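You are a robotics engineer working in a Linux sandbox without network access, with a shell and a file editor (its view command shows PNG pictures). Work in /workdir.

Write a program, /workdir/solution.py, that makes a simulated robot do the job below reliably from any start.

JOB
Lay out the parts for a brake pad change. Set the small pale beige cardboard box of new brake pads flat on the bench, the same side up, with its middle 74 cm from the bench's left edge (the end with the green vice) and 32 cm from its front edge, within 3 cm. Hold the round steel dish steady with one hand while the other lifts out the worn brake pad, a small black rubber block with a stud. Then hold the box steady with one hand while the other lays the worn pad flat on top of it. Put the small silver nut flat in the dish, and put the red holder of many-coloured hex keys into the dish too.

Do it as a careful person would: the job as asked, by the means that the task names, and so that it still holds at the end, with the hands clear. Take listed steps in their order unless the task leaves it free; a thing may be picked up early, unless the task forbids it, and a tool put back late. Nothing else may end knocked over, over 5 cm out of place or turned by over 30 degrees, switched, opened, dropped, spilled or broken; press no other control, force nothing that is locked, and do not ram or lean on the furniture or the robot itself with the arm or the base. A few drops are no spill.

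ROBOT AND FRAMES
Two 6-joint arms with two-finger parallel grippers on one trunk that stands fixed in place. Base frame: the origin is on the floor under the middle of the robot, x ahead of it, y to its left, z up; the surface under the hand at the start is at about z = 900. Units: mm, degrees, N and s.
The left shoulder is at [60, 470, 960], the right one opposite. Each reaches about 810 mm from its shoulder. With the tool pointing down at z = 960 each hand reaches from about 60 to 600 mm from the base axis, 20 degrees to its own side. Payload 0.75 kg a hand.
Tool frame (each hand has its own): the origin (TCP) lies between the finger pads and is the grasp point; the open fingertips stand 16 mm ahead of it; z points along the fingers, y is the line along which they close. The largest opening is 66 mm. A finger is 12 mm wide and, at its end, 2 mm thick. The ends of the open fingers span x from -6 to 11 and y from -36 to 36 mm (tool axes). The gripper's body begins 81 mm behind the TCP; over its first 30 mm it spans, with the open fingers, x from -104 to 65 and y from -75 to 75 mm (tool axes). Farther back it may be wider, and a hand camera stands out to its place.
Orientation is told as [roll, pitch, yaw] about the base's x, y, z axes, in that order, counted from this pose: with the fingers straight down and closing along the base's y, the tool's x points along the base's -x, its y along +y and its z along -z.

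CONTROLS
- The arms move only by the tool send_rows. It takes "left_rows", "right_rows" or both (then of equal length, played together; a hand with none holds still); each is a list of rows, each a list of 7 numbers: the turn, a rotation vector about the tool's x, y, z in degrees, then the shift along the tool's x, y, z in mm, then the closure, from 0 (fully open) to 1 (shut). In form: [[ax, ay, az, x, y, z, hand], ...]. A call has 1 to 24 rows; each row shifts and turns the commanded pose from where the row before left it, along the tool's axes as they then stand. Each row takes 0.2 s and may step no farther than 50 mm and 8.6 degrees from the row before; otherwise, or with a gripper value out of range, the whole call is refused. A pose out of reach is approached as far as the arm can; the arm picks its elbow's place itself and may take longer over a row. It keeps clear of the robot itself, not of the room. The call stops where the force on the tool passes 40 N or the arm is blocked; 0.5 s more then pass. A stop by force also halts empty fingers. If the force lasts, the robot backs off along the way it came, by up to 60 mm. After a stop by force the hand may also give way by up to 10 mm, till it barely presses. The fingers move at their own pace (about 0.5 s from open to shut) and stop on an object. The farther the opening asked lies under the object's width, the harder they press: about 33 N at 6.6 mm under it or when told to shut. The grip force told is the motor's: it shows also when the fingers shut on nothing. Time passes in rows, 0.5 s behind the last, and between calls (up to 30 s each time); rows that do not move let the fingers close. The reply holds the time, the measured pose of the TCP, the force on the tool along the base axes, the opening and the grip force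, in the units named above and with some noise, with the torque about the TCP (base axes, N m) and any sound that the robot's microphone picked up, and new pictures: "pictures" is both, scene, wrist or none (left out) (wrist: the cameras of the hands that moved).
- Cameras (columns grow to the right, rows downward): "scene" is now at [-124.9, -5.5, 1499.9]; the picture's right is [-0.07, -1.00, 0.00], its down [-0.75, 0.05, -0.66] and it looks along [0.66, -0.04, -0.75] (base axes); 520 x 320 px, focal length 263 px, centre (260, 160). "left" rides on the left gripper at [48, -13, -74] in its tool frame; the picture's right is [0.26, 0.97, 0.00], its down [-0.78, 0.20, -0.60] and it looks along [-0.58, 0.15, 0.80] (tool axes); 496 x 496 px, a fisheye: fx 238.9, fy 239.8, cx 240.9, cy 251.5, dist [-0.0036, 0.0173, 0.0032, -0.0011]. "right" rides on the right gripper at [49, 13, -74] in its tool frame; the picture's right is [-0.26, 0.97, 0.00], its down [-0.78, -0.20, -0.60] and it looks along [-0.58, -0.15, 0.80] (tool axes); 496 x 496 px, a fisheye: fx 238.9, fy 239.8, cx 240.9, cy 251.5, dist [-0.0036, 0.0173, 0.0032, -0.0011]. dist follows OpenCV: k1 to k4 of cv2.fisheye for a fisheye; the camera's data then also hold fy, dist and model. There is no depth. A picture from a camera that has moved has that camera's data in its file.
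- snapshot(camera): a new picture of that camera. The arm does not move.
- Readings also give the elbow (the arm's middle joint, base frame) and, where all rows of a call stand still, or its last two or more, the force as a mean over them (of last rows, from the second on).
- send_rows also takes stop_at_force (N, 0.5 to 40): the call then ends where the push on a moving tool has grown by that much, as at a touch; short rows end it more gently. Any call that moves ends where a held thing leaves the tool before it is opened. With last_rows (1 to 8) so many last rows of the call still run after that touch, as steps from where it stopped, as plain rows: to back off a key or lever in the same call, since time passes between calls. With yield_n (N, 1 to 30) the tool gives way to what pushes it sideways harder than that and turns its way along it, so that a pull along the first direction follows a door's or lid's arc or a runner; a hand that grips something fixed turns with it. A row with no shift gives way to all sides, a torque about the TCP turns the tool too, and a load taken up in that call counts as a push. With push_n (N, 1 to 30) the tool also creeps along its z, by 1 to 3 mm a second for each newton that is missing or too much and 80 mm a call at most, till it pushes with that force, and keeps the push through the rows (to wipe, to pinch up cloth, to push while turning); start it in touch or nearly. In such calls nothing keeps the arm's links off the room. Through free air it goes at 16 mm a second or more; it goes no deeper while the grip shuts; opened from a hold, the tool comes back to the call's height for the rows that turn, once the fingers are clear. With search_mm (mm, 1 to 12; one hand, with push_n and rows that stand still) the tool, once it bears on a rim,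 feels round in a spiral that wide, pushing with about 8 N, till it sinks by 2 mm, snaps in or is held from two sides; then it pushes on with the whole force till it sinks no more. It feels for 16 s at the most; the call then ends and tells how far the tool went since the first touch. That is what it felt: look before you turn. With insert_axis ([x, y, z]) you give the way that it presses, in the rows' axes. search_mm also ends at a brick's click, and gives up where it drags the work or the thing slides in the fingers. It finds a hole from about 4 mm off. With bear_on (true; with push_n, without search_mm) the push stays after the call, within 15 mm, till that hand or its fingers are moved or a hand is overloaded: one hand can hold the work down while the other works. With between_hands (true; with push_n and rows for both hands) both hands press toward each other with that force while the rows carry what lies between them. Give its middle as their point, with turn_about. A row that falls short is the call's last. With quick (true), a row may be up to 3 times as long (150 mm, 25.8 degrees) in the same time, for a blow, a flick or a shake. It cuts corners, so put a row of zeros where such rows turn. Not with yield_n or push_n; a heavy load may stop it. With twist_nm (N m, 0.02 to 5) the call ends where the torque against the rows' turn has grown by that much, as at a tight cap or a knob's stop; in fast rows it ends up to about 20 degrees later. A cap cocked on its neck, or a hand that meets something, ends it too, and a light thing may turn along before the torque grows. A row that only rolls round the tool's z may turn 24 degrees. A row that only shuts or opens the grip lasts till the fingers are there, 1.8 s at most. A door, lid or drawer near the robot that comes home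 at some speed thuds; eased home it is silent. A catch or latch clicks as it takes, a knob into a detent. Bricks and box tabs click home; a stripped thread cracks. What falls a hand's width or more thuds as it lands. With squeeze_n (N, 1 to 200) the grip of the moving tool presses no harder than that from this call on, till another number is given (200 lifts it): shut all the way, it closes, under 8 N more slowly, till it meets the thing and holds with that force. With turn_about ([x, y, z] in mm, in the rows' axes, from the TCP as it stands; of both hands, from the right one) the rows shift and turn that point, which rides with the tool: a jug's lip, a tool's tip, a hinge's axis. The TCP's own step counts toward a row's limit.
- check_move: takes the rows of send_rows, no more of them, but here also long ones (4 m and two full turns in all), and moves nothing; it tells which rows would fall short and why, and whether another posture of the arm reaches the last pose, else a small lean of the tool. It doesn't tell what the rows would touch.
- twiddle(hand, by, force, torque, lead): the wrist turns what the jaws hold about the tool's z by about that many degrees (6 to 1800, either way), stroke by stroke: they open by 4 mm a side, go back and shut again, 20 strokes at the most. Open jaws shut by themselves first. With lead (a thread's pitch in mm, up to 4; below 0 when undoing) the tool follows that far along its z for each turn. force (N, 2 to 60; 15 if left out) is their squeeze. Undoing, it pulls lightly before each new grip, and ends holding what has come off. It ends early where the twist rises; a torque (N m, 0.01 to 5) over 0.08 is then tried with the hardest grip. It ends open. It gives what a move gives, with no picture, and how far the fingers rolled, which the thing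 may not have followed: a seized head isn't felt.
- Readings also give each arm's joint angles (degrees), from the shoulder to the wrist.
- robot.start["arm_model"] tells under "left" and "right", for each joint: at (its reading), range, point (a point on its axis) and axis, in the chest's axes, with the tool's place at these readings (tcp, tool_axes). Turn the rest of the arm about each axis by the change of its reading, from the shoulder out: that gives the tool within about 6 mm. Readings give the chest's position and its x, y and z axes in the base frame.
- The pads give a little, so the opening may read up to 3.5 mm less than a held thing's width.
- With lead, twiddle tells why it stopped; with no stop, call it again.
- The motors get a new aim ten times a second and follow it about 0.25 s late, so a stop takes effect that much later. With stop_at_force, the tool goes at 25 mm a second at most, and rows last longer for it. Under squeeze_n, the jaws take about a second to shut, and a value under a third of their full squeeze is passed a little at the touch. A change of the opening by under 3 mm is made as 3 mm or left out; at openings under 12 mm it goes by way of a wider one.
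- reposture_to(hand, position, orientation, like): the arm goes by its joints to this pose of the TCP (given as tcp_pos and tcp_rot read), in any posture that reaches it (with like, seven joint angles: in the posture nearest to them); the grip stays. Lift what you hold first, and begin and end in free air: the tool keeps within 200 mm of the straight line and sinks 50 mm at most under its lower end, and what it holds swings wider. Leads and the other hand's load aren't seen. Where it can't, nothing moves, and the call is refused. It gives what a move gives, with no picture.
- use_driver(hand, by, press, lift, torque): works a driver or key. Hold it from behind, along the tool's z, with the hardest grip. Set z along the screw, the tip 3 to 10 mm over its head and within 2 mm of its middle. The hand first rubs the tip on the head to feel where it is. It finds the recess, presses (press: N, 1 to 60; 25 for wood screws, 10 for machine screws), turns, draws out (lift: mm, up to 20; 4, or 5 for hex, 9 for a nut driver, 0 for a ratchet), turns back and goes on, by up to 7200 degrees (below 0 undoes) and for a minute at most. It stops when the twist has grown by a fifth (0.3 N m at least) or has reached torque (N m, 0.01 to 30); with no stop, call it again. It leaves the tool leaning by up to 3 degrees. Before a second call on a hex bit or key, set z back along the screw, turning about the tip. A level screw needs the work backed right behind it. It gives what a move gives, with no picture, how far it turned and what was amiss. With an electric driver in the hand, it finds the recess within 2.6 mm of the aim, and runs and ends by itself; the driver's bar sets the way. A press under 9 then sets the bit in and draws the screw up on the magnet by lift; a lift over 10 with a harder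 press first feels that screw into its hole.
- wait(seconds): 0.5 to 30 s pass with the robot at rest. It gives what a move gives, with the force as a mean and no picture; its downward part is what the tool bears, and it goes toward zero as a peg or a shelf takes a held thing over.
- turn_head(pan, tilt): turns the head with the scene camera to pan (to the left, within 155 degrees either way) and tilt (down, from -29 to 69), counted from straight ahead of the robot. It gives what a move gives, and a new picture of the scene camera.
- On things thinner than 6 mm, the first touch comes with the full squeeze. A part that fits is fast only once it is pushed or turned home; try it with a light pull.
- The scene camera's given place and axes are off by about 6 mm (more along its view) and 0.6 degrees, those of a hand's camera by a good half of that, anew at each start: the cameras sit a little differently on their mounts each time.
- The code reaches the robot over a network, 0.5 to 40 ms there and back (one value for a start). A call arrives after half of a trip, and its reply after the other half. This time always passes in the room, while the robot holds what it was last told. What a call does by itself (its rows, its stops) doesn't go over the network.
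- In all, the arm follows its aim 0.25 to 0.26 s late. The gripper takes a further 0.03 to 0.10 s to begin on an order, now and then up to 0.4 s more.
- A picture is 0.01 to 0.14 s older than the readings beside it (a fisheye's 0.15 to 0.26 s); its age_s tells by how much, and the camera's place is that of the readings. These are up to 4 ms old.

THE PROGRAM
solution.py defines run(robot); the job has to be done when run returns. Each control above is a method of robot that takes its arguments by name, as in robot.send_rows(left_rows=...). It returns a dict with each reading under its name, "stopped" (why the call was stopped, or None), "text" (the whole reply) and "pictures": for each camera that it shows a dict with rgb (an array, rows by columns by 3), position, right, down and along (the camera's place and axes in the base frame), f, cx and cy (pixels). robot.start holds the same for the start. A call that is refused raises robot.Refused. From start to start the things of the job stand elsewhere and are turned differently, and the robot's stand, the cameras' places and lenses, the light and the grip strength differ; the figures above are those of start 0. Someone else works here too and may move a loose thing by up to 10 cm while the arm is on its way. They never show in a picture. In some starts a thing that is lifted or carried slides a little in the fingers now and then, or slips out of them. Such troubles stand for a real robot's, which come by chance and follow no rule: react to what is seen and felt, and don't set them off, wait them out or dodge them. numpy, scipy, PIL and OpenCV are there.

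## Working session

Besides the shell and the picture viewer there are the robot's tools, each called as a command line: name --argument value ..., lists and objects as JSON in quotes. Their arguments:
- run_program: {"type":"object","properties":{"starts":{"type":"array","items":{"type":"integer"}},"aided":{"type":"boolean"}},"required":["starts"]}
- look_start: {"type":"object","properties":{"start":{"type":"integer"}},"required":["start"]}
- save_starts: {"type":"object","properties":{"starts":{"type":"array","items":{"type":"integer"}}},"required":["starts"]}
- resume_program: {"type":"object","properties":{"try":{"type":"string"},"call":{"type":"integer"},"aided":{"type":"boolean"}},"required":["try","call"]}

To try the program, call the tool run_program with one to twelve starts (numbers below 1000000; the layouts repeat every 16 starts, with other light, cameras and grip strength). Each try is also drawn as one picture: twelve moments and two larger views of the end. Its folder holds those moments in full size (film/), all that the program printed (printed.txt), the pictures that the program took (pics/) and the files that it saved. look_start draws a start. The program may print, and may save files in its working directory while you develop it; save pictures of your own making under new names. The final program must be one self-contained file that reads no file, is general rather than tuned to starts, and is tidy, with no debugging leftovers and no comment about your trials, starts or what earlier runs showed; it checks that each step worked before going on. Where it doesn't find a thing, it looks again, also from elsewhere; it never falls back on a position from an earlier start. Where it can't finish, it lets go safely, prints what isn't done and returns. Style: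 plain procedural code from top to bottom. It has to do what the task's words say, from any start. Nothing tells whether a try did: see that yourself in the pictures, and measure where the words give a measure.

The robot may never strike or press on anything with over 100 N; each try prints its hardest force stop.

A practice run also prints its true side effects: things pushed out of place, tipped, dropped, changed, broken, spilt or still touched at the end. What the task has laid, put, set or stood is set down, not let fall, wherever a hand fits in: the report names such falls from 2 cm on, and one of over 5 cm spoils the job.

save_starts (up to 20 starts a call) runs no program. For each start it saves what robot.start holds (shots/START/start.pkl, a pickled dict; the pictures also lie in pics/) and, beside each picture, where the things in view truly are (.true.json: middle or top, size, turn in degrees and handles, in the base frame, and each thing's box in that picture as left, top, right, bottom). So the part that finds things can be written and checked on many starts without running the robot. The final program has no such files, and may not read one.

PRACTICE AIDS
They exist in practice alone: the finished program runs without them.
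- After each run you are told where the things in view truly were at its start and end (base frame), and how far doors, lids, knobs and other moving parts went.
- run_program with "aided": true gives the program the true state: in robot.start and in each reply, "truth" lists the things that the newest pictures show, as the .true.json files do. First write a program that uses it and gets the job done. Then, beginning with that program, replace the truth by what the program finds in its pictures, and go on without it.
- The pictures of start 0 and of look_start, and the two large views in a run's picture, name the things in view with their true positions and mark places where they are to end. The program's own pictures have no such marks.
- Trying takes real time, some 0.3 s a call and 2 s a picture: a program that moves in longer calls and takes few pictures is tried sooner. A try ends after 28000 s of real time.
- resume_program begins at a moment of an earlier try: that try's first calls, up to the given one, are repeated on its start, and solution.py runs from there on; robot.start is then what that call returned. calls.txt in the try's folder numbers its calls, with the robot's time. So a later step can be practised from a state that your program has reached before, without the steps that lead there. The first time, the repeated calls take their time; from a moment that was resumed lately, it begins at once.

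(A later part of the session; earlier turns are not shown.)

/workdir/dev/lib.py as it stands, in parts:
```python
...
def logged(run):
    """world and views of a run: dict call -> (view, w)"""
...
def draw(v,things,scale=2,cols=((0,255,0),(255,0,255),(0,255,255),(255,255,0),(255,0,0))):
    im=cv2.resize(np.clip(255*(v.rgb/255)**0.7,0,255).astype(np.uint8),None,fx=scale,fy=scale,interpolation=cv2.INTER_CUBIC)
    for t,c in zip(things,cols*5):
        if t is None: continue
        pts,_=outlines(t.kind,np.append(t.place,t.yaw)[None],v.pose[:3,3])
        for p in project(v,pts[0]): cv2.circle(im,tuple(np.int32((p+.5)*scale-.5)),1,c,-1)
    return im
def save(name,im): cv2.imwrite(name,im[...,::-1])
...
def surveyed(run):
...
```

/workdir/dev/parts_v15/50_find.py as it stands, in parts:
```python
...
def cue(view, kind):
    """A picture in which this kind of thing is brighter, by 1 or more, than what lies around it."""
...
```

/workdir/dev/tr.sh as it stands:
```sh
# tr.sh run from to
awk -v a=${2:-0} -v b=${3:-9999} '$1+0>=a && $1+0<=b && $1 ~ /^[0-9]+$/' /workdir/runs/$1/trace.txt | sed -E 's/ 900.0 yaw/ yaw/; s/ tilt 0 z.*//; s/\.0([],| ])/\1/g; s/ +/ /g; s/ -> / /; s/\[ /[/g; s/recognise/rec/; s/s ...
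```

run_program --starts '[3,4,7,10,16,21,28,29,30,31]' --aided true

```text
start 3: the program ran to its end; ended at 360 s after 170 calls; force stops 0; side effects: none; picture: runs/016_start3/film.png
truly, at the start (base frame, mm): brake pad box middle [433.0, 306.0, 916.0], turned -90.0 degrees; service bench top top [680.0, -100.0, 900.0], turned -90.0 degrees; steel parts dish middle [420.0, -20.0, 921.0], turned -90.0 degrees; worn brake block middle [430.0, -20.0, 919.0], turned -90.0 degrees; nut middle [294.0, 96.0, 904.0], turned 53.0 degrees; hex key set middle [510.0, -130.0, 914.0], turned 0.0 degrees
truly, at the end (base frame, mm): brake pad box middle [556.0, 56.0, 916.0], turned -73.0 degrees; service bench top top [680.0, -100.0, 900.0], turned -90.0 degrees; steel parts dish middle [418.0, -18.0, 921.0], turned -93.0 degrees; worn brake block middle [571.0, 35.0, 937.0], turned -116.0 degrees; nut middle [438.0, -53.0, 918.0], turned 62.0 degrees; hex key set middle [419.0, -18.0, 928.0], turned 10.0 degrees; sponge middle [350.0, -500.0, 916.0]; bolt middle [350.0, -600.0, 909.0], turned -90.0 degrees; inflator chuck middle [577.0, -385.0, 911.0], turned 90.0 degrees; axle nut spanner middle [573.0, -514.0, 903.0], turned -28.0 degrees; small sprocket middle [580.0, 430.0, 901.0], turned -90.0 degrees; gauge zero key middle [675.0, -427.0, 1087.0], slid to -0.0 (shut 0.0, open 2.0); large sprocket middle [600.0, 540.0, 901.0], turned -90.0 degrees; inflator hose middle [655.0, -285.0, 907.0]; bearing block middle [690.0, 540.0, 928.0], turned -90.0 degrees; chain guard plate middle [570.0, -741.0, 906.0], turned -90.0 degrees
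truly, parts that move: gauge zero key slides from 0 (shut) to 2 (open) mm: -0 at the start, -0 to -0 on the way, -0 at the end; vice jaw slides from 0 (shut) to 70 (open) mm: 44 at the start, 44 to 44 on the way, 44 at the end; vice handle turns from 0 (shut) to 6300 (open) degrees: 3960 at the start, 3960 to 3960 on the way, 3960 at the end; cleaner time dial turns from -50 (shut) to 50 (open) degrees: -50 at the start, -50 to -50 on the way, -50 at the end; cleaner lid turns from 0 (shut) to 100 (open) degrees: -0 at the start, -0 to -0 on the way, -0 at the end; cleaner start key slides from 0 (shut) to 2 (open) mm: -0 at the start, -0 to -0 on the way, -0 at the end; inflator start key slides from 0 (shut) to 2 (open) mm: -0 at the start, -0 to -0 on the way, -0 at the end; inflator plus key slides from 0 (shut) to 2 (open) mm: -0 at the start, -0 to -0 on the way, -0 at the end
All parts are laid out.

start 4: the program ran to its end; ended at 368 s after 169 calls; force stops 0; side effects: none; picture: runs/016_start4/film.png
truly, at the start (base frame, mm): brake pad box middle [486.0, 219.0, 916.0], turned -90.0 degrees; service bench top top [680.0, -100.0, 900.0], turned -90.0 degrees; steel parts dish middle [420.0, -20.0, 921.0], turned -90.0 degrees; worn brake block middle [430.0, -20.0, 919.0], turned -90.0 degrees; nut middle [312.0, 210.0, 904.0], turned 53.0 degrees; hex key set middle [510.0, -174.0, 914.0], turned -65.0 degrees; small sprocket middle [580.0, 430.0, 901.0], turned -90.0 degrees; sponge middle [350.0, -500.0, 916.0]
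truly, at the end (base frame, mm): brake pad box middle [559.0, 61.0, 916.0], turned -80.0 degrees; service bench top top [680.0, -100.0, 900.0], turned -90.0 degrees; steel parts dish middle [422.0, -20.0, 921.0], turned -88.0 degrees; worn brake block middle [569.0, 40.0, 937.0], turned -120.0 degrees; nut middle [443.0, -55.0, 918.0], turned 60.0 degrees; hex key set middle [419.0, -17.0, 928.0], turned -175.0 degrees; sponge middle [350.0, -500.0, 916.0]; bolt middle [350.0, -600.0, 909.0], turned -90.0 degrees; inflator chuck middle [577.0, -386.0, 911.0], turned 90.0 degrees; small sprocket middle [580.0, 430.0, 901.0], turned -90.0 degrees; axle nut spanner middle [573.0, -514.0, 903.0], turned -28.0 degrees; gauge zero key middle [675.0, -427.0, 1087.0], slid to -0.0 (shut 0.0, open 2.0); large sprocket middle [600.0, 540.0, 901.0], turned -90.0 degrees; inflator hose middle [655.0, -285.0, 907.0]; bearing block middle [690.0, 540.0, 928.0], turned -90.0 degrees
truly, parts that move: gauge zero key slides from 0 (shut) to 2 (open) mm: -0 at the start, -0 to -0 on the way, -0 at the end; vice jaw slides from 0 (shut) to 70 (open) mm: 44 at the start, 44 to 44 on the way, 44 at the end; cleaner time dial turns from -50 (shut) to 50 (open) degrees: -50 at the start, -50 to -50 on the way, -50 at the end; cleaner start key slides from 0 (shut) to 2 (open) mm: -0 at the start, -0 to -0 on the way, -0 at the end; inflator start key slides from 0 (shut) to 2 (open) mm: -0 at the start, -0 to -0 on the way, -0 at the end; inflator minus key slides from 0 (shut) to 2 (open) mm: -0 at the start, -0 to -0 on the way, -0 at the end; inflator plus key slides from 0 (shut) to 2 (open) mm: -0 at the start, -0 to -0 on the way, -0 at the end; spare drill battery release button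 slides from 0 (shut) to 3 (open) mm: -0 at the start, -0 to -0 on the way, -0 at the end
All parts are laid out.

start 7: the program ran to its end; ended at 353 s after 163 calls; force stops 0; side effects: none; picture: runs/016_start7/film.png
truly, at the start (base frame, mm): brake pad box middle [418.0, 176.0, 916.0], turned -90.0 degrees; service bench top top [680.0, -100.0, 900.0], turned -90.0 degrees; steel parts dish middle [420.0, -20.0, 921.0], turned -90.0 degrees; worn brake block middle [430.0, -20.0, 919.0], turned -90.0 degrees; nut middle [368.0, 80.0, 904.0], turned 116.0 degrees; hex key set middle [511.0, -218.0, 914.0], turned 58.0 degrees
truly, at the end (base frame, mm): brake pad box middle [556.0, 61.0, 916.0], turned -80.0 degrees; service bench top top [680.0, -100.0, 900.0], turned -90.0 degrees; steel parts dish middle [419.0, -20.0, 921.0], turned -92.0 degrees; worn brake block middle [565.0, 43.0, 937.0], turned -119.0 degrees; nut middle [444.0, -57.0, 918.0], turned 103.0 degrees; hex key set middle [417.0, -19.0, 928.0], turned 0.0 degrees; sponge middle [350.0, -500.0, 916.0]; bolt middle [350.0, -600.0, 909.0], turned -90.0 degrees; inflator chuck middle [577.0, -385.0, 911.0], turned 90.0 degrees; small sprocket middle [580.0, 430.0, 901.0], turned -90.0 degrees; axle nut spanner middle [573.0, -514.0, 903.0], turned -28.0 degrees; gauge zero key middle [675.0, -427.0, 1087.0], slid to -0.0 (shut 0.0, open 2.0); large sprocket middle [600.0, 540.0, 901.0], turned -90.0 degrees; inflator hose middle [655.0, -285.0, 907.0]; bearing block middle [690.0, 540.0, 928.0], turned -90.0 degrees; chain guard plate middle [570.0, -741.0, 906.0], turned -90.0 degrees
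truly, parts that move: vice jaw slides from 0 (shut) to 70 (open) mm: 44 at the start, 44 to 44 on the way, 44 at the end; cleaner time dial turns from -50 (shut) to 50 (open) degrees: -50 at the start, -50 to -50 on the way, -50 at the end; cleaner lid turns from 0 (shut) to 100 (open) degrees: -0 at the start, -0 to -0 on the way, -0 at the end; cleaner start key slides from 0 (shut) to 2 (open) mm: -0 at the start, -0 to -0 on the way, -0 at the end; gauge zero key slides from 0 (shut) to 2 (open) mm: -0 at the start, -0 to -0 on the way, -0 at the end; inflator start key slides from 0 (shut) to 2 (open) mm: -0 at the start, -0 to -0 on the way, -0 at the end; inflator plus key slides from 0 (shut) to 2 (open) mm: -0 at the start, -0 to -0 on the way, -0 at the end; inflator minus key slides from 0 (shut) to 2 (open) mm: -0 at the start, -0 to -0 on the way, -0 at the end
All parts are laid out.

start 10: the program ran to its end; ended at 490 s after 241 calls; force stops 0; side effects: none; picture: runs/016_start10/film.png
truly, at the start (base frame, mm): brake pad box middle [400.0, 173.0, 916.0], turned -90.0 degrees; service bench top top [680.0, -100.0, 900.0], turned -90.0 degrees; steel parts dish middle [420.0, -20.0, 921.0], turned -90.0 degrees; worn brake block middle [430.0, -20.0, 919.0], turned -90.0 degrees; nut middle [458.0, 145.0, 904.0], turned -141.0 degrees; hex key set middle [508.0, -210.0, 914.0], turned 99.0 degrees; small sprocket middle [580.0, 430.0, 901.0], turned -90.0 degrees
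truly, at the end (base frame, mm): brake pad box middle [557.0, 63.0, 916.0], turned -75.0 degrees; service bench top top [680.0, -100.0, 900.0], turned -90.0 degrees; steel parts dish middle [421.0, -20.0, 921.0], turned -89.0 degrees; worn brake block middle [573.0, 43.0, 937.0], turned -111.0 degrees; nut middle [444.0, -56.0, 918.0], turned -157.0 degrees; hex key set middle [421.0, -18.0, 928.0], turned 0.0 degrees; sponge middle [350.0, -500.0, 916.0]; bolt middle [350.0, -600.0, 909.0], turned -90.0 degrees; inflator chuck middle [577.0, -385.0, 911.0], turned 90.0 degrees; small sprocket middle [580.0, 430.0, 901.0], turned -90.0 degrees; axle nut spanner middle [573.0, -514.0, 903.0], turned -28.0 degrees; gauge zero key middle [675.0, -427.0, 1087.0], slid to -0.0 (shut 0.0, open 2.0); large sprocket middle [600.0, 540.0, 901.0], turned -90.0 degrees; inflator hose middle [655.0, -285.0, 907.0]; bearing block middle [690.0, 540.0, 928.0], turned -90.0 degrees; chain guard plate middle [570.0, -741.0, 906.0], turned -90.0 degrees
truly, parts that move: gauge zero key slides from 0 (shut) to 2 (open) mm: -0 at the start, -0 to -0 on the way, -0 at the end; vice jaw slides from 0 (shut) to 70 (open) mm: 44 at the start, 44 to 44 on the way, 44 at the end; cleaner time dial turns from -50 (shut) to 50 (open) degrees: -50 at the start, -50 to -50 on the way, -50 at the end; cleaner start key slides from 0 (shut) to 2 (open) mm: -0 at the start, -0 to -0 on the way, -0 at the end; inflator plus key slides from 0 (shut) to 2 (open) mm: -0 at the start, -0 to -0 on the way, -0 at the end; inflator start key slides from 0 (shut) to 2 (open) mm: -0 at the start, -0 to -0 on the way, -0 at the end; inflator minus key slides from 0 (shut) to 2 (open) mm: -0 at the start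, -0 to -0 on the way, -0 at the end; spare drill battery release button slides from 0 (shut) to 3 (open) mm: -0 at the start, -0 to -0 on the way, -0 at the end
The nut could not be gripped.
All parts are laid out.

start 16: the program ran to its end; ended at 363 s after 171 calls; force stops 0; side effects: none; picture: runs/016_start16/film.png
truly, at the start (base frame, mm): brake pad box middle [390.0, 223.0, 916.0], turned -90.0 degrees; service bench top top [680.0, -100.0, 900.0], turned -90.0 degrees; steel parts dish middle [420.0, -20.0, 921.0], turned -90.0 degrees; worn brake block middle [430.0, -20.0, 919.0], turned -90.0 degrees; nut middle [504.0, 166.0, 904.0], turned 13.0 degrees; hex key set middle [502.0, -220.0, 914.0], turned 77.0 degrees; sponge middle [350.0, -500.0, 916.0]
truly, at the end (base frame, mm): brake pad box middle [556.0, 61.0, 916.0], turned -75.0 degrees; service bench top top [680.0, -100.0, 900.0], turned -90.0 degrees; steel parts dish middle [416.0, -20.0, 921.0], turned -93.0 degrees; worn brake block middle [570.0, 48.0, 937.0], turned -110.0 degrees; nut middle [438.0, -57.0, 918.0], turned 1.0 degrees; hex key set middle [416.0, -20.0, 928.0], turned 10.0 degrees; sponge middle [350.0, -500.0, 916.0]; bolt middle [350.0, -600.0, 909.0], turned -90.0 degrees; inflator chuck middle [577.0, -386.0, 911.0], turned 90.0 degrees; small sprocket middle [580.0, 430.0, 901.0], turned -90.0 degrees; axle nut spanner middle [573.0, -514.0, 903.0], turned -28.0 degrees; gauge zero key middle [675.0, -427.0, 1087.0], slid to -0.0 (shut 0.0, open 2.0); large sprocket middle [600.0, 540.0, 901.0], turned -90.0 degrees; inflator hose middle [655.0, -285.0, 907.0]; bearing block middle [690.0, 540.0, 928.0], turned -90.0 degrees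; chain guard plate middle [570.0, -741.0, 906.0], turned -90.0 degrees
truly, parts that move: gauge zero key slides from 0 (shut) to 2 (open) mm: -0 at the start, -0 to -0 on the way, -0 at the end; vice jaw slides from 0 (shut) to 70 (open) mm: 44 at the start, 44 to 44 on the way, 44 at the end; cleaner start key slides from 0 (shut) to 2 (open) mm: -0 at the start, -0 to -0 on the way, -0 at the end; cleaner time dial turns from -50 (shut) to 50 (open) degrees: -50 at the start, -50 to -50 on the way, -50 at the end; inflator minus key slides from 0 (shut) to 2 (open) mm: -0 at the start, -0 to -0 on the way, -0 at the end; inflator start key slides from 0 (shut) to 2 (open) mm: -0 at the start, -0 to -0 on the way, -0 at the end; inflator plus key slides from 0 (shut) to 2 (open) mm: -0 at the start, -0 to -0 on the way, -0 at the end; spare drill battery release button slides from 0 (shut) to 3 (open) mm: -0 at the start, -0 to -0 on the way, -0 at the end
All parts are laid out.

start 21: the program ran to its end; ended at 1196 s after 676 calls; force stops 0; side effects: none; picture: runs/016_start21/film.png
truly, at the start (base frame, mm): brake pad box middle [470.0, 136.0, 916.0], turned -90.0 degrees; service bench top top [680.0, -100.0, 900.0], turned -90.0 degrees; steel parts dish middle [420.0, -20.0, 921.0], turned -90.0 degrees; worn brake block middle [430.0, -20.0, 919.0], turned -90.0 degrees; nut middle [274.0, 102.0, 904.0], turned 11.0 degrees; hex key set middle [496.0, -220.0, 914.0], turned -78.0 degrees; large sprocket middle [600.0, 540.0, 901.0], turned -90.0 degrees; sponge middle [350.0, -500.0, 916.0]
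truly, at the end (base frame, mm): brake pad box middle [552.0, 63.0, 916.0], turned -84.0 degrees; service bench top top [680.0, -100.0, 900.0], turned -90.0 degrees; steel parts dish middle [419.0, -19.0, 921.0], turned -90.0 degrees; worn brake block middle [565.0, 44.0, 937.0], turned -118.0 degrees; nut middle [444.0, -55.0, 918.0], turned 1.0 degrees; hex key set middle [422.0, -19.0, 928.0], turned -176.0 degrees; sponge middle [350.0, -500.0, 916.0]; bolt middle [350.0, -600.0, 909.0], turned -90.0 degrees; inflator chuck middle [577.0, -386.0, 911.0], turned 90.0 degrees; small sprocket middle [580.0, 430.0, 901.0], turned -90.0 degrees; axle nut spanner middle [573.0, -514.0, 903.0], turned -28.0 degrees; gauge zero key middle [675.0, -427.0, 1087.0], slid to -0.0 (shut 0.0, open 2.0); large sprocket middle [600.0, 540.0, 901.0], turned -90.0 degrees; inflator hose middle [655.0, -285.0, 907.0]; bearing block middle [690.0, 540.0, 928.0], turned -90.0 degrees; chain guard plate middle [570.0, -741.0, 906.0], turned -90.0 degrees
truly, parts that move: gauge zero key slides from 0 (shut) to 2 (open) mm: -0 at the start, -0 to -0 on the way, -0 at the end; vice jaw slides from 0 (shut) to 70 (open) mm: 44 at the start, 44 to 44 on the way, 44 at the end; cleaner time dial turns from -50 (shut) to 50 (open) degrees: -50 at the start, -50 to -50 on the way, -50 at the end; cleaner start key slides from 0 (shut) to 2 (open) mm: -0 at the start, -0 to -0 on the way, -0 at the end; inflator start key slides from 0 (shut) to 2 (open) mm: -0 at the start, -0 to -0 on the way, -0 at the end; inflator plus key slides from 0 (shut) to 2 (open) mm: -0 at the start, -0 to -0 on the way, -0 at the end; inflator minus key slides from 0 (shut) to 2 (open) mm: -0 at the start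, -0 to -0 on the way, -0 at the end; spare drill battery release button slides from 0 (shut) to 3 (open) mm: -0 at the start, -0 to -0 on the way, -0 at the end
The box could not be gripped.
The box could not be gripped.
The box could not be gripped.
The box could not be gripped.
The box could not be gripped.
The box could not be gripped.
The box could not be gripped.
The box could not be gripped.
All parts are laid out.

start 28: the program ran to its end; ended at 376 s after 181 calls; force stops 0; side effects: none; picture: runs/016_start28/film.png
truly, at the start (base frame, mm): brake pad box middle [424.0, 170.0, 916.0], turned -90.0 degrees; service bench top top [680.0, -100.0, 900.0], turned -90.0 degrees; steel parts dish middle [420.0, -20.0, 921.0], turned -90.0 degrees; worn brake block middle [430.0, -20.0, 919.0], turned -90.0 degrees; nut middle [487.0, 228.0, 904.0], turned 117.0 degrees; hex key set middle [502.0, -175.0, 914.0], turned -116.0 degrees
truly, at the end (base frame, mm): brake pad box middle [556.0, 57.0, 916.0], turned -82.0 degrees; service bench top top [680.0, -100.0, 900.0], turned -90.0 degrees; steel parts dish middle [419.0, -20.0, 921.0], turned -91.0 degrees; worn brake block middle [569.0, 43.0, 937.0], turned -119.0 degrees; nut middle [441.0, -53.0, 918.0], turned 86.0 degrees; hex key set middle [421.0, -21.0, 928.0], turned -169.0 degrees; sponge middle [350.0, -500.0, 916.0]; bolt middle [350.0, -600.0, 909.0], turned -90.0 degrees; inflator chuck middle [577.0, -385.0, 911.0], turned 90.0 degrees; small sprocket middle [580.0, 430.0, 901.0], turned -90.0 degrees; axle nut spanner middle [573.0, -514.0, 903.0], turned -28.0 degrees; gauge zero key middle [675.0, -427.0, 1087.0], slid to -0.0 (shut 0.0, open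 2.0); large sprocket middle [600.0, 540.0, 901.0], turned -90.0 degrees; inflator hose middle [655.0, -285.0, 907.0]; bearing block middle [690.0, 540.0, 928.0], turned -90.0 degrees; chain guard plate middle [570.0, -741.0, 906.0], turned -90.0 degrees
truly, parts that move: gauge zero key slides from 0 (shut) to 2 (open) mm: -0 at the start, -0 to -0 on the way, -0 at the end; vice jaw slides from 0 (shut) to 70 (open) mm: 44 at the start, 44 to 44 on the way, 44 at the end; vice handle turns from 0 (shut) to 6300 (open) degrees: 3960 at the start, 3960 to 3960 on the way, 3960 at the end; cleaner time dial turns from -50 (shut) to 50 (open) degrees: -50 at the start, -50 to -50 on the way, -50 at the end; cleaner lid turns from 0 (shut) to 100 (open) degrees: -0 at the start, -0 to -0 on the way, -0 at the end; cleaner start key slides from 0 (shut) to 2 (open) mm: -0 at the start, -0 to -0 on the way, -0 at the end; inflator minus key slides from 0 (shut) to 2 (open) mm: -0 at the start, -0 to -0 on the way, -0 at the end; inflator start key slides from 0 (shut) to 2 (open) mm: -0 at the start, -0 to -0 on the way, -0 at the end
All parts are laid out.

start 29: the program ran to its end; ended at 417 s after 194 calls; force stops 0; side effects: none; picture: runs/016_start29/film.png
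truly, at the start (base frame, mm): brake pad box middle [432.0, 218.0, 916.0], turned -90.0 degrees; service bench top top [680.0, -100.0, 900.0], turned -90.0 degrees; steel parts dish middle [420.0, -20.0, 921.0], turned -90.0 degrees; worn brake block middle [430.0, -20.0, 919.0], turned -90.0 degrees; nut middle [394.0, 80.0, 904.0], turned -114.0 degrees; hex key set middle [510.0, -130.0, 914.0], turned 0.0 degrees
truly, at the end (base frame, mm): brake pad box middle [552.0, 59.0, 916.0], turned -81.0 degrees; service bench top top [680.0, -100.0, 900.0], turned -90.0 degrees; steel parts dish middle [431.0, -20.0, 921.0], turned -81.0 degrees; worn brake block middle [563.0, 43.0, 937.0], turned -120.0 degrees; nut middle [451.0, -60.0, 918.0], turned -117.0 degrees; hex key set middle [430.0, -23.0, 928.0], turned 61.0 degrees; sponge middle [350.0, -500.0, 916.0]; bolt middle [350.0, -600.0, 909.0], turned -90.0 degrees; inflator chuck middle [577.0, -385.0, 911.0], turned 90.0 degrees; axle nut spanner middle [573.0, -514.0, 903.0], turned -28.0 degrees; small sprocket middle [580.0, 430.0, 901.0], turned -90.0 degrees; gauge zero key middle [675.0, -427.0, 1087.0], slid to -0.0 (shut 0.0, open 2.0); large sprocket middle [600.0, 540.0, 901.0], turned -90.0 degrees; inflator hose middle [655.0, -285.0, 907.0]; bearing block middle [690.0, 540.0, 928.0], turned -90.0 degrees; chain guard plate middle [570.0, -741.0, 906.0], turned -90.0 degrees
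truly, parts that move: vice jaw slides from 0 (shut) to 70 (open) mm: 44 at the start, 44 to 44 on the way, 44 at the end; vice handle turns from 0 (shut) to 6300 (open) degrees: 3960 at the start, 3960 to 3960 on the way, 3960 at the end; cleaner start key slides from 0 (shut) to 2 (open) mm: -0 at the start, -0 to -0 on the way, -0 at the end; cleaner time dial turns from -50 (shut) to 50 (open) degrees: -50 at the start, -50 to -50 on the way, -50 at the end; gauge zero key slides from 0 (shut) to 2 (open) mm: -0 at the start, -0 to -0 on the way, -0 at the end; inflator start key slides from 0 (shut) to 2 (open) mm: -0 at the start, -0 to -0 on the way, -0 at the end; inflator plus key slides from 0 (shut) to 2 (open) mm: -0 at the start, -0 to -0 on the way, -0 at the end; inflator minus key slides from 0 (shut) to 2 (open) mm: -0 at the start, -0 to -0 on the way, -0 at the end
All parts are laid out.

start 30: the program ran to its end; ended at 337 s after 158 calls; force stops 0; side effects: none; picture: runs/016_start30/film.png
truly, at the start (base frame, mm): brake pad box middle [480.0, 192.0, 916.0], turned -90.0 degrees; service bench top top [680.0, -50.0, 900.0], turned -90.0 degrees; steel parts dish middle [420.0, 30.0, 921.0], turned -90.0 degrees; worn brake block middle [430.0, 30.0, 919.0], turned -90.0 degrees; nut middle [429.0, 144.0, 904.0], turned -39.0 degrees; hex key set middle [510.0, -80.0, 914.0], turned 0.0 degrees; sponge middle [350.0, -450.0, 916.0]
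truly, at the end (base frame, mm): brake pad box middle [553.0, 104.0, 916.0], turned -79.0 degrees; service bench top top [680.0, -50.0, 900.0], turned -90.0 degrees; steel parts dish middle [416.0, 29.0, 921.0], turned -94.0 degrees; worn brake block middle [568.0, 75.0, 937.0], turned -116.0 degrees; nut middle [435.0, -2.0, 918.0], turned -24.0 degrees; hex key set middle [416.0, 30.0, 928.0], turned 55.0 degrees; sponge middle [350.0, -450.0, 916.0]; bolt middle [350.0, -550.0, 909.0], turned -90.0 degrees; axle nut spanner middle [573.0, -464.0, 903.0], turned -28.0 degrees; inflator chuck middle [577.0, -336.0, 911.0], turned 90.0 degrees; small sprocket middle [580.0, 480.0, 901.0], turned -90.0 degrees; gauge zero key middle [675.0, -377.0, 1087.0], slid to -0.0 (shut 0.0, open 2.0); large sprocket middle [600.0, 590.0, 901.0], turned -90.0 degrees; chain guard plate middle [570.0, -691.0, 906.0], turned -90.0 degrees
truly, parts that move: gauge zero key slides from 0 (shut) to 2 (open) mm: -0 at the start, -0 to -0 on the way, -0 at the end; vice jaw slides from 0 (shut) to 70 (open) mm: 44 at the start, 44 to 44 on the way, 44 at the end; cleaner time dial turns from -50 (shut) to 50 (open) degrees: -50 at the start, -50 to -50 on the way, -50 at the end; cleaner start key slides from 0 (shut) to 2 (open) mm: -0 at the start, -0 to -0 on the way, -0 at the end; inflator start key slides from 0 (shut) to 2 (open) mm: -0 at the start, -0 to -0 on the way, -0 at the end; inflator plus key slides from 0 (shut) to 2 (open) mm: -0 at the start, -0 to -0 on the way, -0 at the end; inflator minus key slides from 0 (shut) to 2 (open) mm: -0 at the start, -0 to -0 on the way, -0 at the end; spare drill battery release button slides from 0 (shut) to 3 (open) mm: -0 at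 the start, -0 to -0 on the way, -0 at the end
All parts are laid out.

start 31: the program ran to its end; ended at 277 s after 119 calls; force stops 0; side effects: none; picture: runs/016_start31/film.png
truly, at the start (base frame, mm): brake pad box middle [380.0, 213.0, 916.0], turned -90.0 degrees; service bench top top [680.0, -100.0, 900.0], turned -90.0 degrees; steel parts dish middle [420.0, -20.0, 921.0], turned -90.0 degrees; worn brake block middle [430.0, -20.0, 919.0], turned -90.0 degrees; nut middle [512.0, 148.0, 904.0], turned 107.0 degrees; hex key set middle [510.0, -130.0, 914.0], turned 0.0 degrees; small sprocket middle [580.0, 430.0, 901.0], turned -90.0 degrees
truly, at the end (base frame, mm): brake pad box middle [380.0, 213.0, 916.0], turned -90.0 degrees; service bench top top [680.0, -100.0, 900.0], turned -90.0 degrees; steel parts dish middle [420.0, -20.0, 921.0], turned -90.0 degrees; worn brake block middle [430.0, -20.0, 919.0], turned -90.0 degrees; nut middle [512.0, 148.0, 904.0], turned 107.0 degrees; hex key set middle [510.0, -130.0, 914.0], turned 0.0 degrees; sponge middle [350.0, -500.0, 916.0]; bolt middle [350.0, -600.0, 909.0], turned -90.0 degrees; inflator chuck middle [577.0, -385.0, 911.0], turned 90.0 degrees; small sprocket middle [580.0, 430.0, 901.0], turned -90.0 degrees; axle nut spanner middle [573.0, -514.0, 903.0], turned -28.0 degrees; gauge zero key middle [675.0, -427.0, 1087.0], slid to -0.0 (shut 0.0, open 2.0); large sprocket middle [600.0, 540.0, 901.0], turned -90.0 degrees; inflator hose middle [655.0, -285.0, 907.0]; bearing block middle [690.0, 540.0, 928.0], turned -90.0 degrees; chain guard plate middle [570.0, -741.0, 906.0], turned -90.0 degrees
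truly, parts that move: gauge zero key slides from 0 (shut) to 2 (open) mm: -0 at the start, -0 to -0 on the way, -0 at the end; vice jaw slides from 0 (shut) to 70 (open) mm: 44 at the start, 44 to 44 on the way, 44 at the end; cleaner start key slides from 0 (shut) to 2 (open) mm: -0 at the start, -0 to -0 on the way, -0 at the end; cleaner time dial turns from -50 (shut) to 50 (open) degrees: -50 at the start, -50 to -50 on the way, -50 at the end; inflator plus key slides from 0 (shut) to 2 (open) mm: -0 at the start, -0 to -0 on the way, -0 at the end; inflator start key slides from 0 (shut) to 2 (open) mm: -0 at the start, -0 to -0 on the way, -0 at the end; inflator minus key slides from 0 (shut) to 2 (open) mm: -0 at the start, -0 to -0 on the way, -0 at the end; spare drill battery release button slides from 0 (shut) to 3 (open) mm: -0 at the start, -0 to -0 on the way, -0 at the end
No hand can get at the box.
No hand can get at the box.
No hand can get at the box.
No hand can get at the box.
No hand can get at the box.
No hand can get at the box.
No hand can get at the box.
No hand can get at the box.
No hand can get at the box.
No hand can get at the box.
No hand can get at the box.
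No hand can get at the box.
No hand can get at the box.
No hand can get at the box.
No hand can get at the box.
No hand can get at the box.
Not done: setting the box in its place; laying the worn pad on the box; putting the nut in the dish; putting the hex keys in the dish
```

```bash
cd /workdir/dev; W=190 sh tr.sh 016_start31 0 50 | head -40; echo; W=190 sh tr.sh 016_start21 0 75 | head -70
```

```text
 0 survey 
 27 map_bench 2 7 (41s)
 27 find_edge [179.8 -247.8] 
 27 find_edge [89.8 590.2] 
 27 find dish [90. 44. 40.] dish 419 -15.3 yaw 0 | true [420, -20] yaw -90.0
 27 find box [79. 25. 20.] box 380.5 216.1 yaw 89.6 | true [380, 213] yaw -90.0
 27 find keys [79. 37. 17.] keys 508.3 -125 yaw -0.6 | true [510, -130] yaw 0.0
 27 find pad [99. 99. 99.] pad 419.1 -15.1 914 yaw 89.8 | true [430, -20] yaw -90.0
 27 find nut [51. 50. 38.] None (11s)
 27 survey goal [552.1 -152.2 900. ] (79s)
 27 PRINT No hand can get at the box.
 27 search box
 30 look right off [-0.9 6.4 -1.5] [-1.2 0.4 -0.1] tip [471.1 -188.8 1040.5] 
 30 find box [33. 33. 27.] None 
 33 look right off [0.4 4. -2. ] [-0.8 0.7 0.1] tip [450. -60.3 1041.7] 
 33 find box [80. 55. 23.] box 381 259.6 yaw 92.6 | true [380, 213] yaw -90.0
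 33 PRINT No hand can get at the box.
 33 search box
 36 look right off [-0.7 6.3 -1.8] [-1.1 0.4 -0.1] tip [465.5 -180.9 1046. ] 
 36 find box [33. 19. 16.] None 
 39 look right off [0.2 4.1 -1.7] [-0.8 0.7 0.1] tip [451.6 -60.4 1038.8] 
 39 find box [79. 55. 22.] box 380.3 260.5 yaw 93.2 | true [380, 213] yaw -90.0
 39 PRINT No hand can get at the box.
 39 search box
 42 look right off [-0.5 6.6 -1.5] [-1.2 0.4 -0.1] tip [470.1 -187.4 1042.7] 
 42 find box [28. 26. 21.] None 
 45 look right off [0.2 3.8 -1.7] [-0.8 0.7 0.2] tip [451.1 -62.7 1038. ] 
 45 find box [77. 57. 39.] box 380.3 260.9 yaw 93.5 | true [380, 213] yaw -90.0
 45 PRINT No hand can get at the box.
 45 search box
 48 look right off [-0.8 6.4 -1.6] [-1.2 0.4 -0.1] tip [467.6 -186.8 1042.3] 
 48 find box [31. 31. 27.] None 

 0 survey 
 27 map_bench 2 7 (36s)
 27 find_edge [179.8 -247.8] 
 27 find_edge [89.8 806.2] 
 27 find dish [91. 48. 39.] dish 420.3 -21 yaw -0 | true [420, -20] yaw -90.0
 27 find box [74. 74. 22.] box 471.1 136.4 yaw 89.2 | true [470, 136] yaw -90.0
 27 find keys [85. 31. 28.] keys 496.8 -223.9 yaw 102.2 | true [496, -220] yaw -78.0
 27 find pad [98. 98. 98.] pad 420 -21.6 914 yaw 89.2 | true [430, -20] yaw -90.0
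 27 find nut [93. 51. 37.] nut 273.1 102.1 yaw 0 | true [274, 102] yaw 11.0
 27 survey goal [553.1 63.8 900. ] (78s)
 27 close_in box left cost 3.6 [471.1 136.4 913.9] az -91 tilt 40 tw -91 offset 0 open 66
 31 look left off [-1.7 -2.8 -3.9] [-0.5 2. 2. ] tip [470.6 140.4 975.3] 
 31 rec 0.82 box 471.1 134.5 yaw 90.2 | true [470, 136] yaw -90.0
 32 settle 1 calls miss [0.2 0.7 0.3] stretch 482 
 34 look left off [-2.3 -3.3 -4.1] [-0.2 2.1 2.2] tip [470.5 134.9 945.8] 
 34 rec 0.37 no box 471.1 134.5 yaw 90.2 | true [470, 136] yaw -90.0
 34 find box [42. 39. 37.] None 
 35 relocate box
 37 look left off [-1.9 -3.3 -3.9] [-0.7 2. 2. ] tip [471.4 138.5 994.9] 
 37 rec 0.86 box 470.6 134.6 yaw 89.9 | true [470, 136] yaw -90.0
 37 close_in False (3s)
 38 close_in box left cost 3.6 [470.6 134.6 913.9] az -90 tilt 40 tw -90 offset 0 open 66
 41 look left off [-2.2 -2.9 -4.3] [-0.6 2. 2.1] tip [470.3 135.1 981.8] 
 41 rec 0.80 box 470.5 134.9 yaw 90 | true [470, 136] yaw -90.0
 42 settle 1 calls miss [-0.3 0.2 0.2] stretch 481 
 44 look left off [-2.3 -3.3 -4.2] [-0.2 2.2 2.2] tip [469.8 134.9 945.9] 
 44 rec 0.24 no box 470.5 134.9 yaw 90 | true [470, 136] yaw -90.0
 44 find box [48. 45. 38.] None 
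 45 relocate box
 47 look left off [-2.1 -3. -4.3] [-0.7 2. 2. ] tip [470. 135.7 1000.6] 
 47 rec 0.87 box 470.4 134.8 yaw 89.9 | true [470, 136] yaw -90.0
 47 close_in False 
 48 close_in box left cost 3.6 [470.4 134.8 913.9] az -90 tilt 40 tw -90 offset 0 open 66
 51 look left off [-2.2 -3. -4.4] [-0.6 1.9 2.1] tip [470.8 135.3 981.2] 
 51 rec 0.89 box 470.4 134.8 yaw 90.1 | true [470, 136] yaw -90.0
 52 settle 1 calls miss [0.3 0.7 0.5] stretch 481 
 54 look left off [-2.4 -3.2 -4.1] [-0.2 2.2 2.3] tip [470.3 135.4 946.5] 
 54 rec 0.24 no box 470.4 134.8 yaw 90.1 | true [470, 136] yaw -90.0
 54 find box [41. 35. 28.] None 
 55 relocate box
 57 look left off [-2. -3.1 -4.1] [-0.7 2. 2. ] tip [471.3 135.6 1002.2] 
 57 rec 0.78 box 470.4 139 yaw 90.1 | true [470, 136] yaw -90.0
 57 close_in False (3s)
 58 close_in box left cost 3.6 [470.4 139. 913.9] az -90 tilt 40 tw -90 offset 0 open 66
 61 look left off [-2.3 -2.8 -4.1] [-0.5 2.1 2.1] tip [469.9 139.7 982. ] 
 61 rec 0.68 box 470.5 122.4 yaw 90.2 | true [470, 136] yaw -90.0
 61 close_in False 
 62 close_in box left cost 3.6 [470.5 122.4 913.9] az -90 tilt 40 tw -90 offset 0 open 66
 65 look left off [-2.4 -3.3 -4. ] [-0.6 1.9 2.1] tip [472.7 125.7 981. ] 
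 65 rec 0.83 box 470.4 135.5 yaw 90.1 | true [470, 136] yaw -90.0
 65 close_in False 
 66 close_in box left cost 3.6 [470.4 135.5 913.9] az -90 tilt 40 tw -90 offset 0 open 66
 69 look left off [-2.3 -3. -4.3] [-0.5 2. 2.1] tip [470.3 136.4 980.7] 
 69 rec 0.76 box 470.6 134.5 yaw 90 | true [470, 136] yaw -90.0
 71 settle 2 calls miss [0. -0.1 -0.7] stretch 482 
 73 look left off [-2.3 -3.2 -4. ] [-0.2 2.2 2.3] tip [470.4 134.2 945.2] 
 73 rec 0.39 no box 470.6 134.5 yaw 90 | true [470, 136] yaw -90.0
 73 find box [44. 39. 37.] None 
 74 relocate box
```

```bash
cd /workdir/dev; cat > k4.py <<'E'
from lib import *
import sys
views,w=surveyed(sys.argv[1])
ims=[]
for v in views[:4]:
    ims.append(v.rgb.astype(np.uint8))
row2=[np.dstack([np.uint8(v.wood*255)]*3) for v in views[:4]]
save('/tmp/m.png',cv2.resize(np.vstack([np.hstack(ims),np.hstack(row2)]),None,fx=.8,fy=.8,interpolation=cv2.INTER_AREA))
E
python3 k4.py 016_start31
```

```text
(no output)
```

View /tmp/m.png

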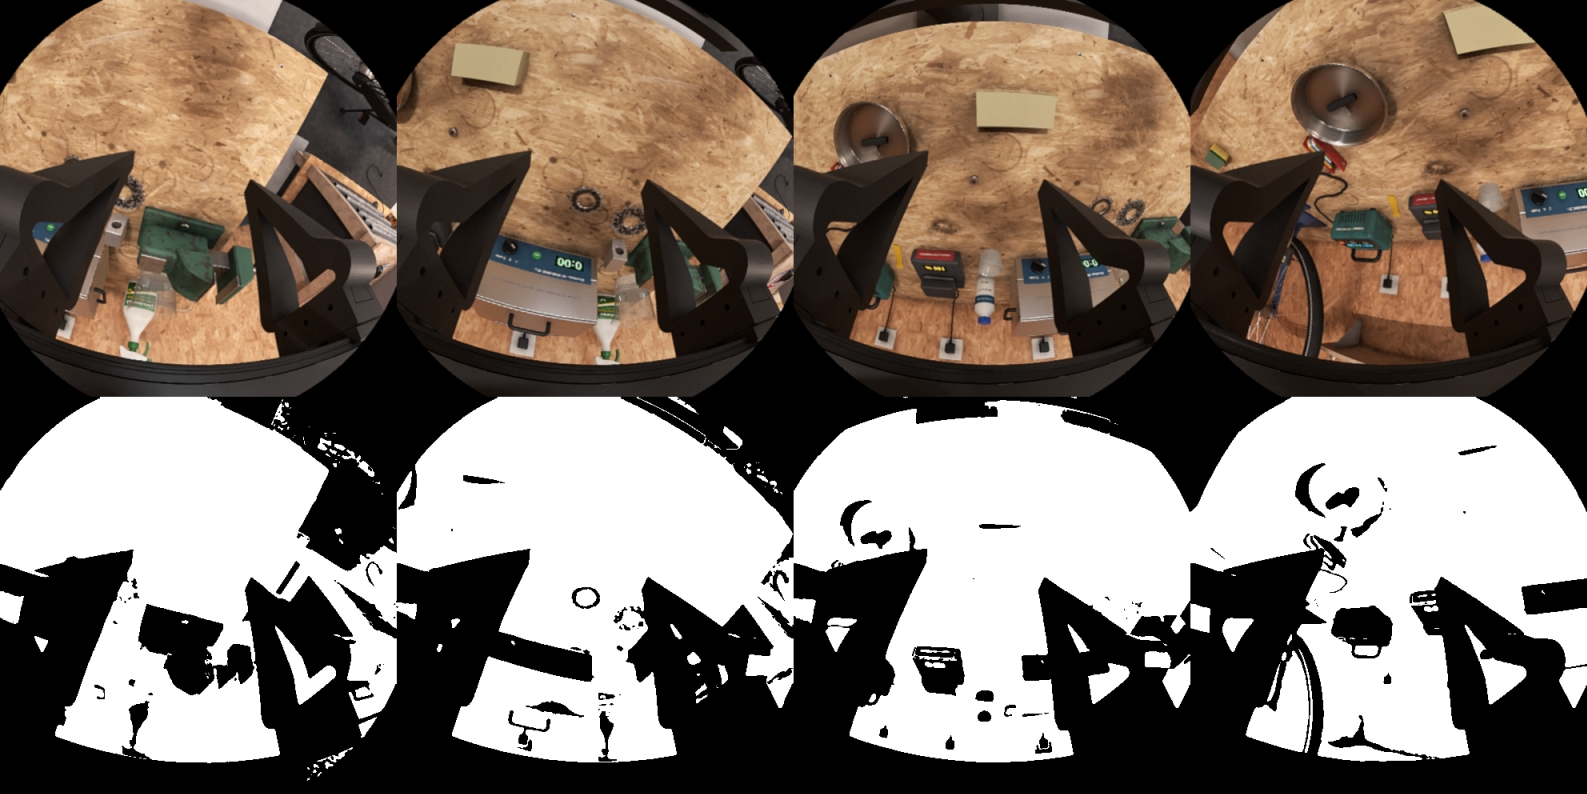

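```bash
cd /workdir/dev; cat > k5.py <<'E'
from lib import *
import sys
kind=sys.argv[1]; cols=[]; cache={}
for a in sys.argv[2:]:
    run,c=a.split(':'); V=cache.setdefault(run,None) or logged(run); cache[run]=V
    v,w,h=V[int(c)]; t=w.things.get(kind)
    im=draw(v,[t],1); cv2.putText(im,a,(2,490),0,.5,(0,255,255))
    q=np.dstack([np.uint8(np.clip((cue(v,kind)+.5)/4.5*255,0,255)*(0.5+0.5*v.clear))]*3)
    cols.append(np.vstack([im,q]))
save('/tmp/m.png',np.hstack(cols))
E
python3 k5.py box 016_start21:31 016_start21:34 016_start21:44; grep -n 'PRINT\|set_down box' /workdir/runs/016_start21/trace.txt | head -20
```

```text
63:  77  PRINT The box could not be gripped.
133: 140  PRINT The box could not be gripped.
204: 204  PRINT The box could not be gripped.
274: 269  PRINT The box could not be gripped.
344: 333  PRINT The box could not be gripped.
414: 397  PRINT The box could not be gripped.
485: 460  PRINT The box could not be gripped.
555: 523  PRINT The box could not be gripped.
569: 535  set_down box
722: 676  PRINT All parts are laid out.
```

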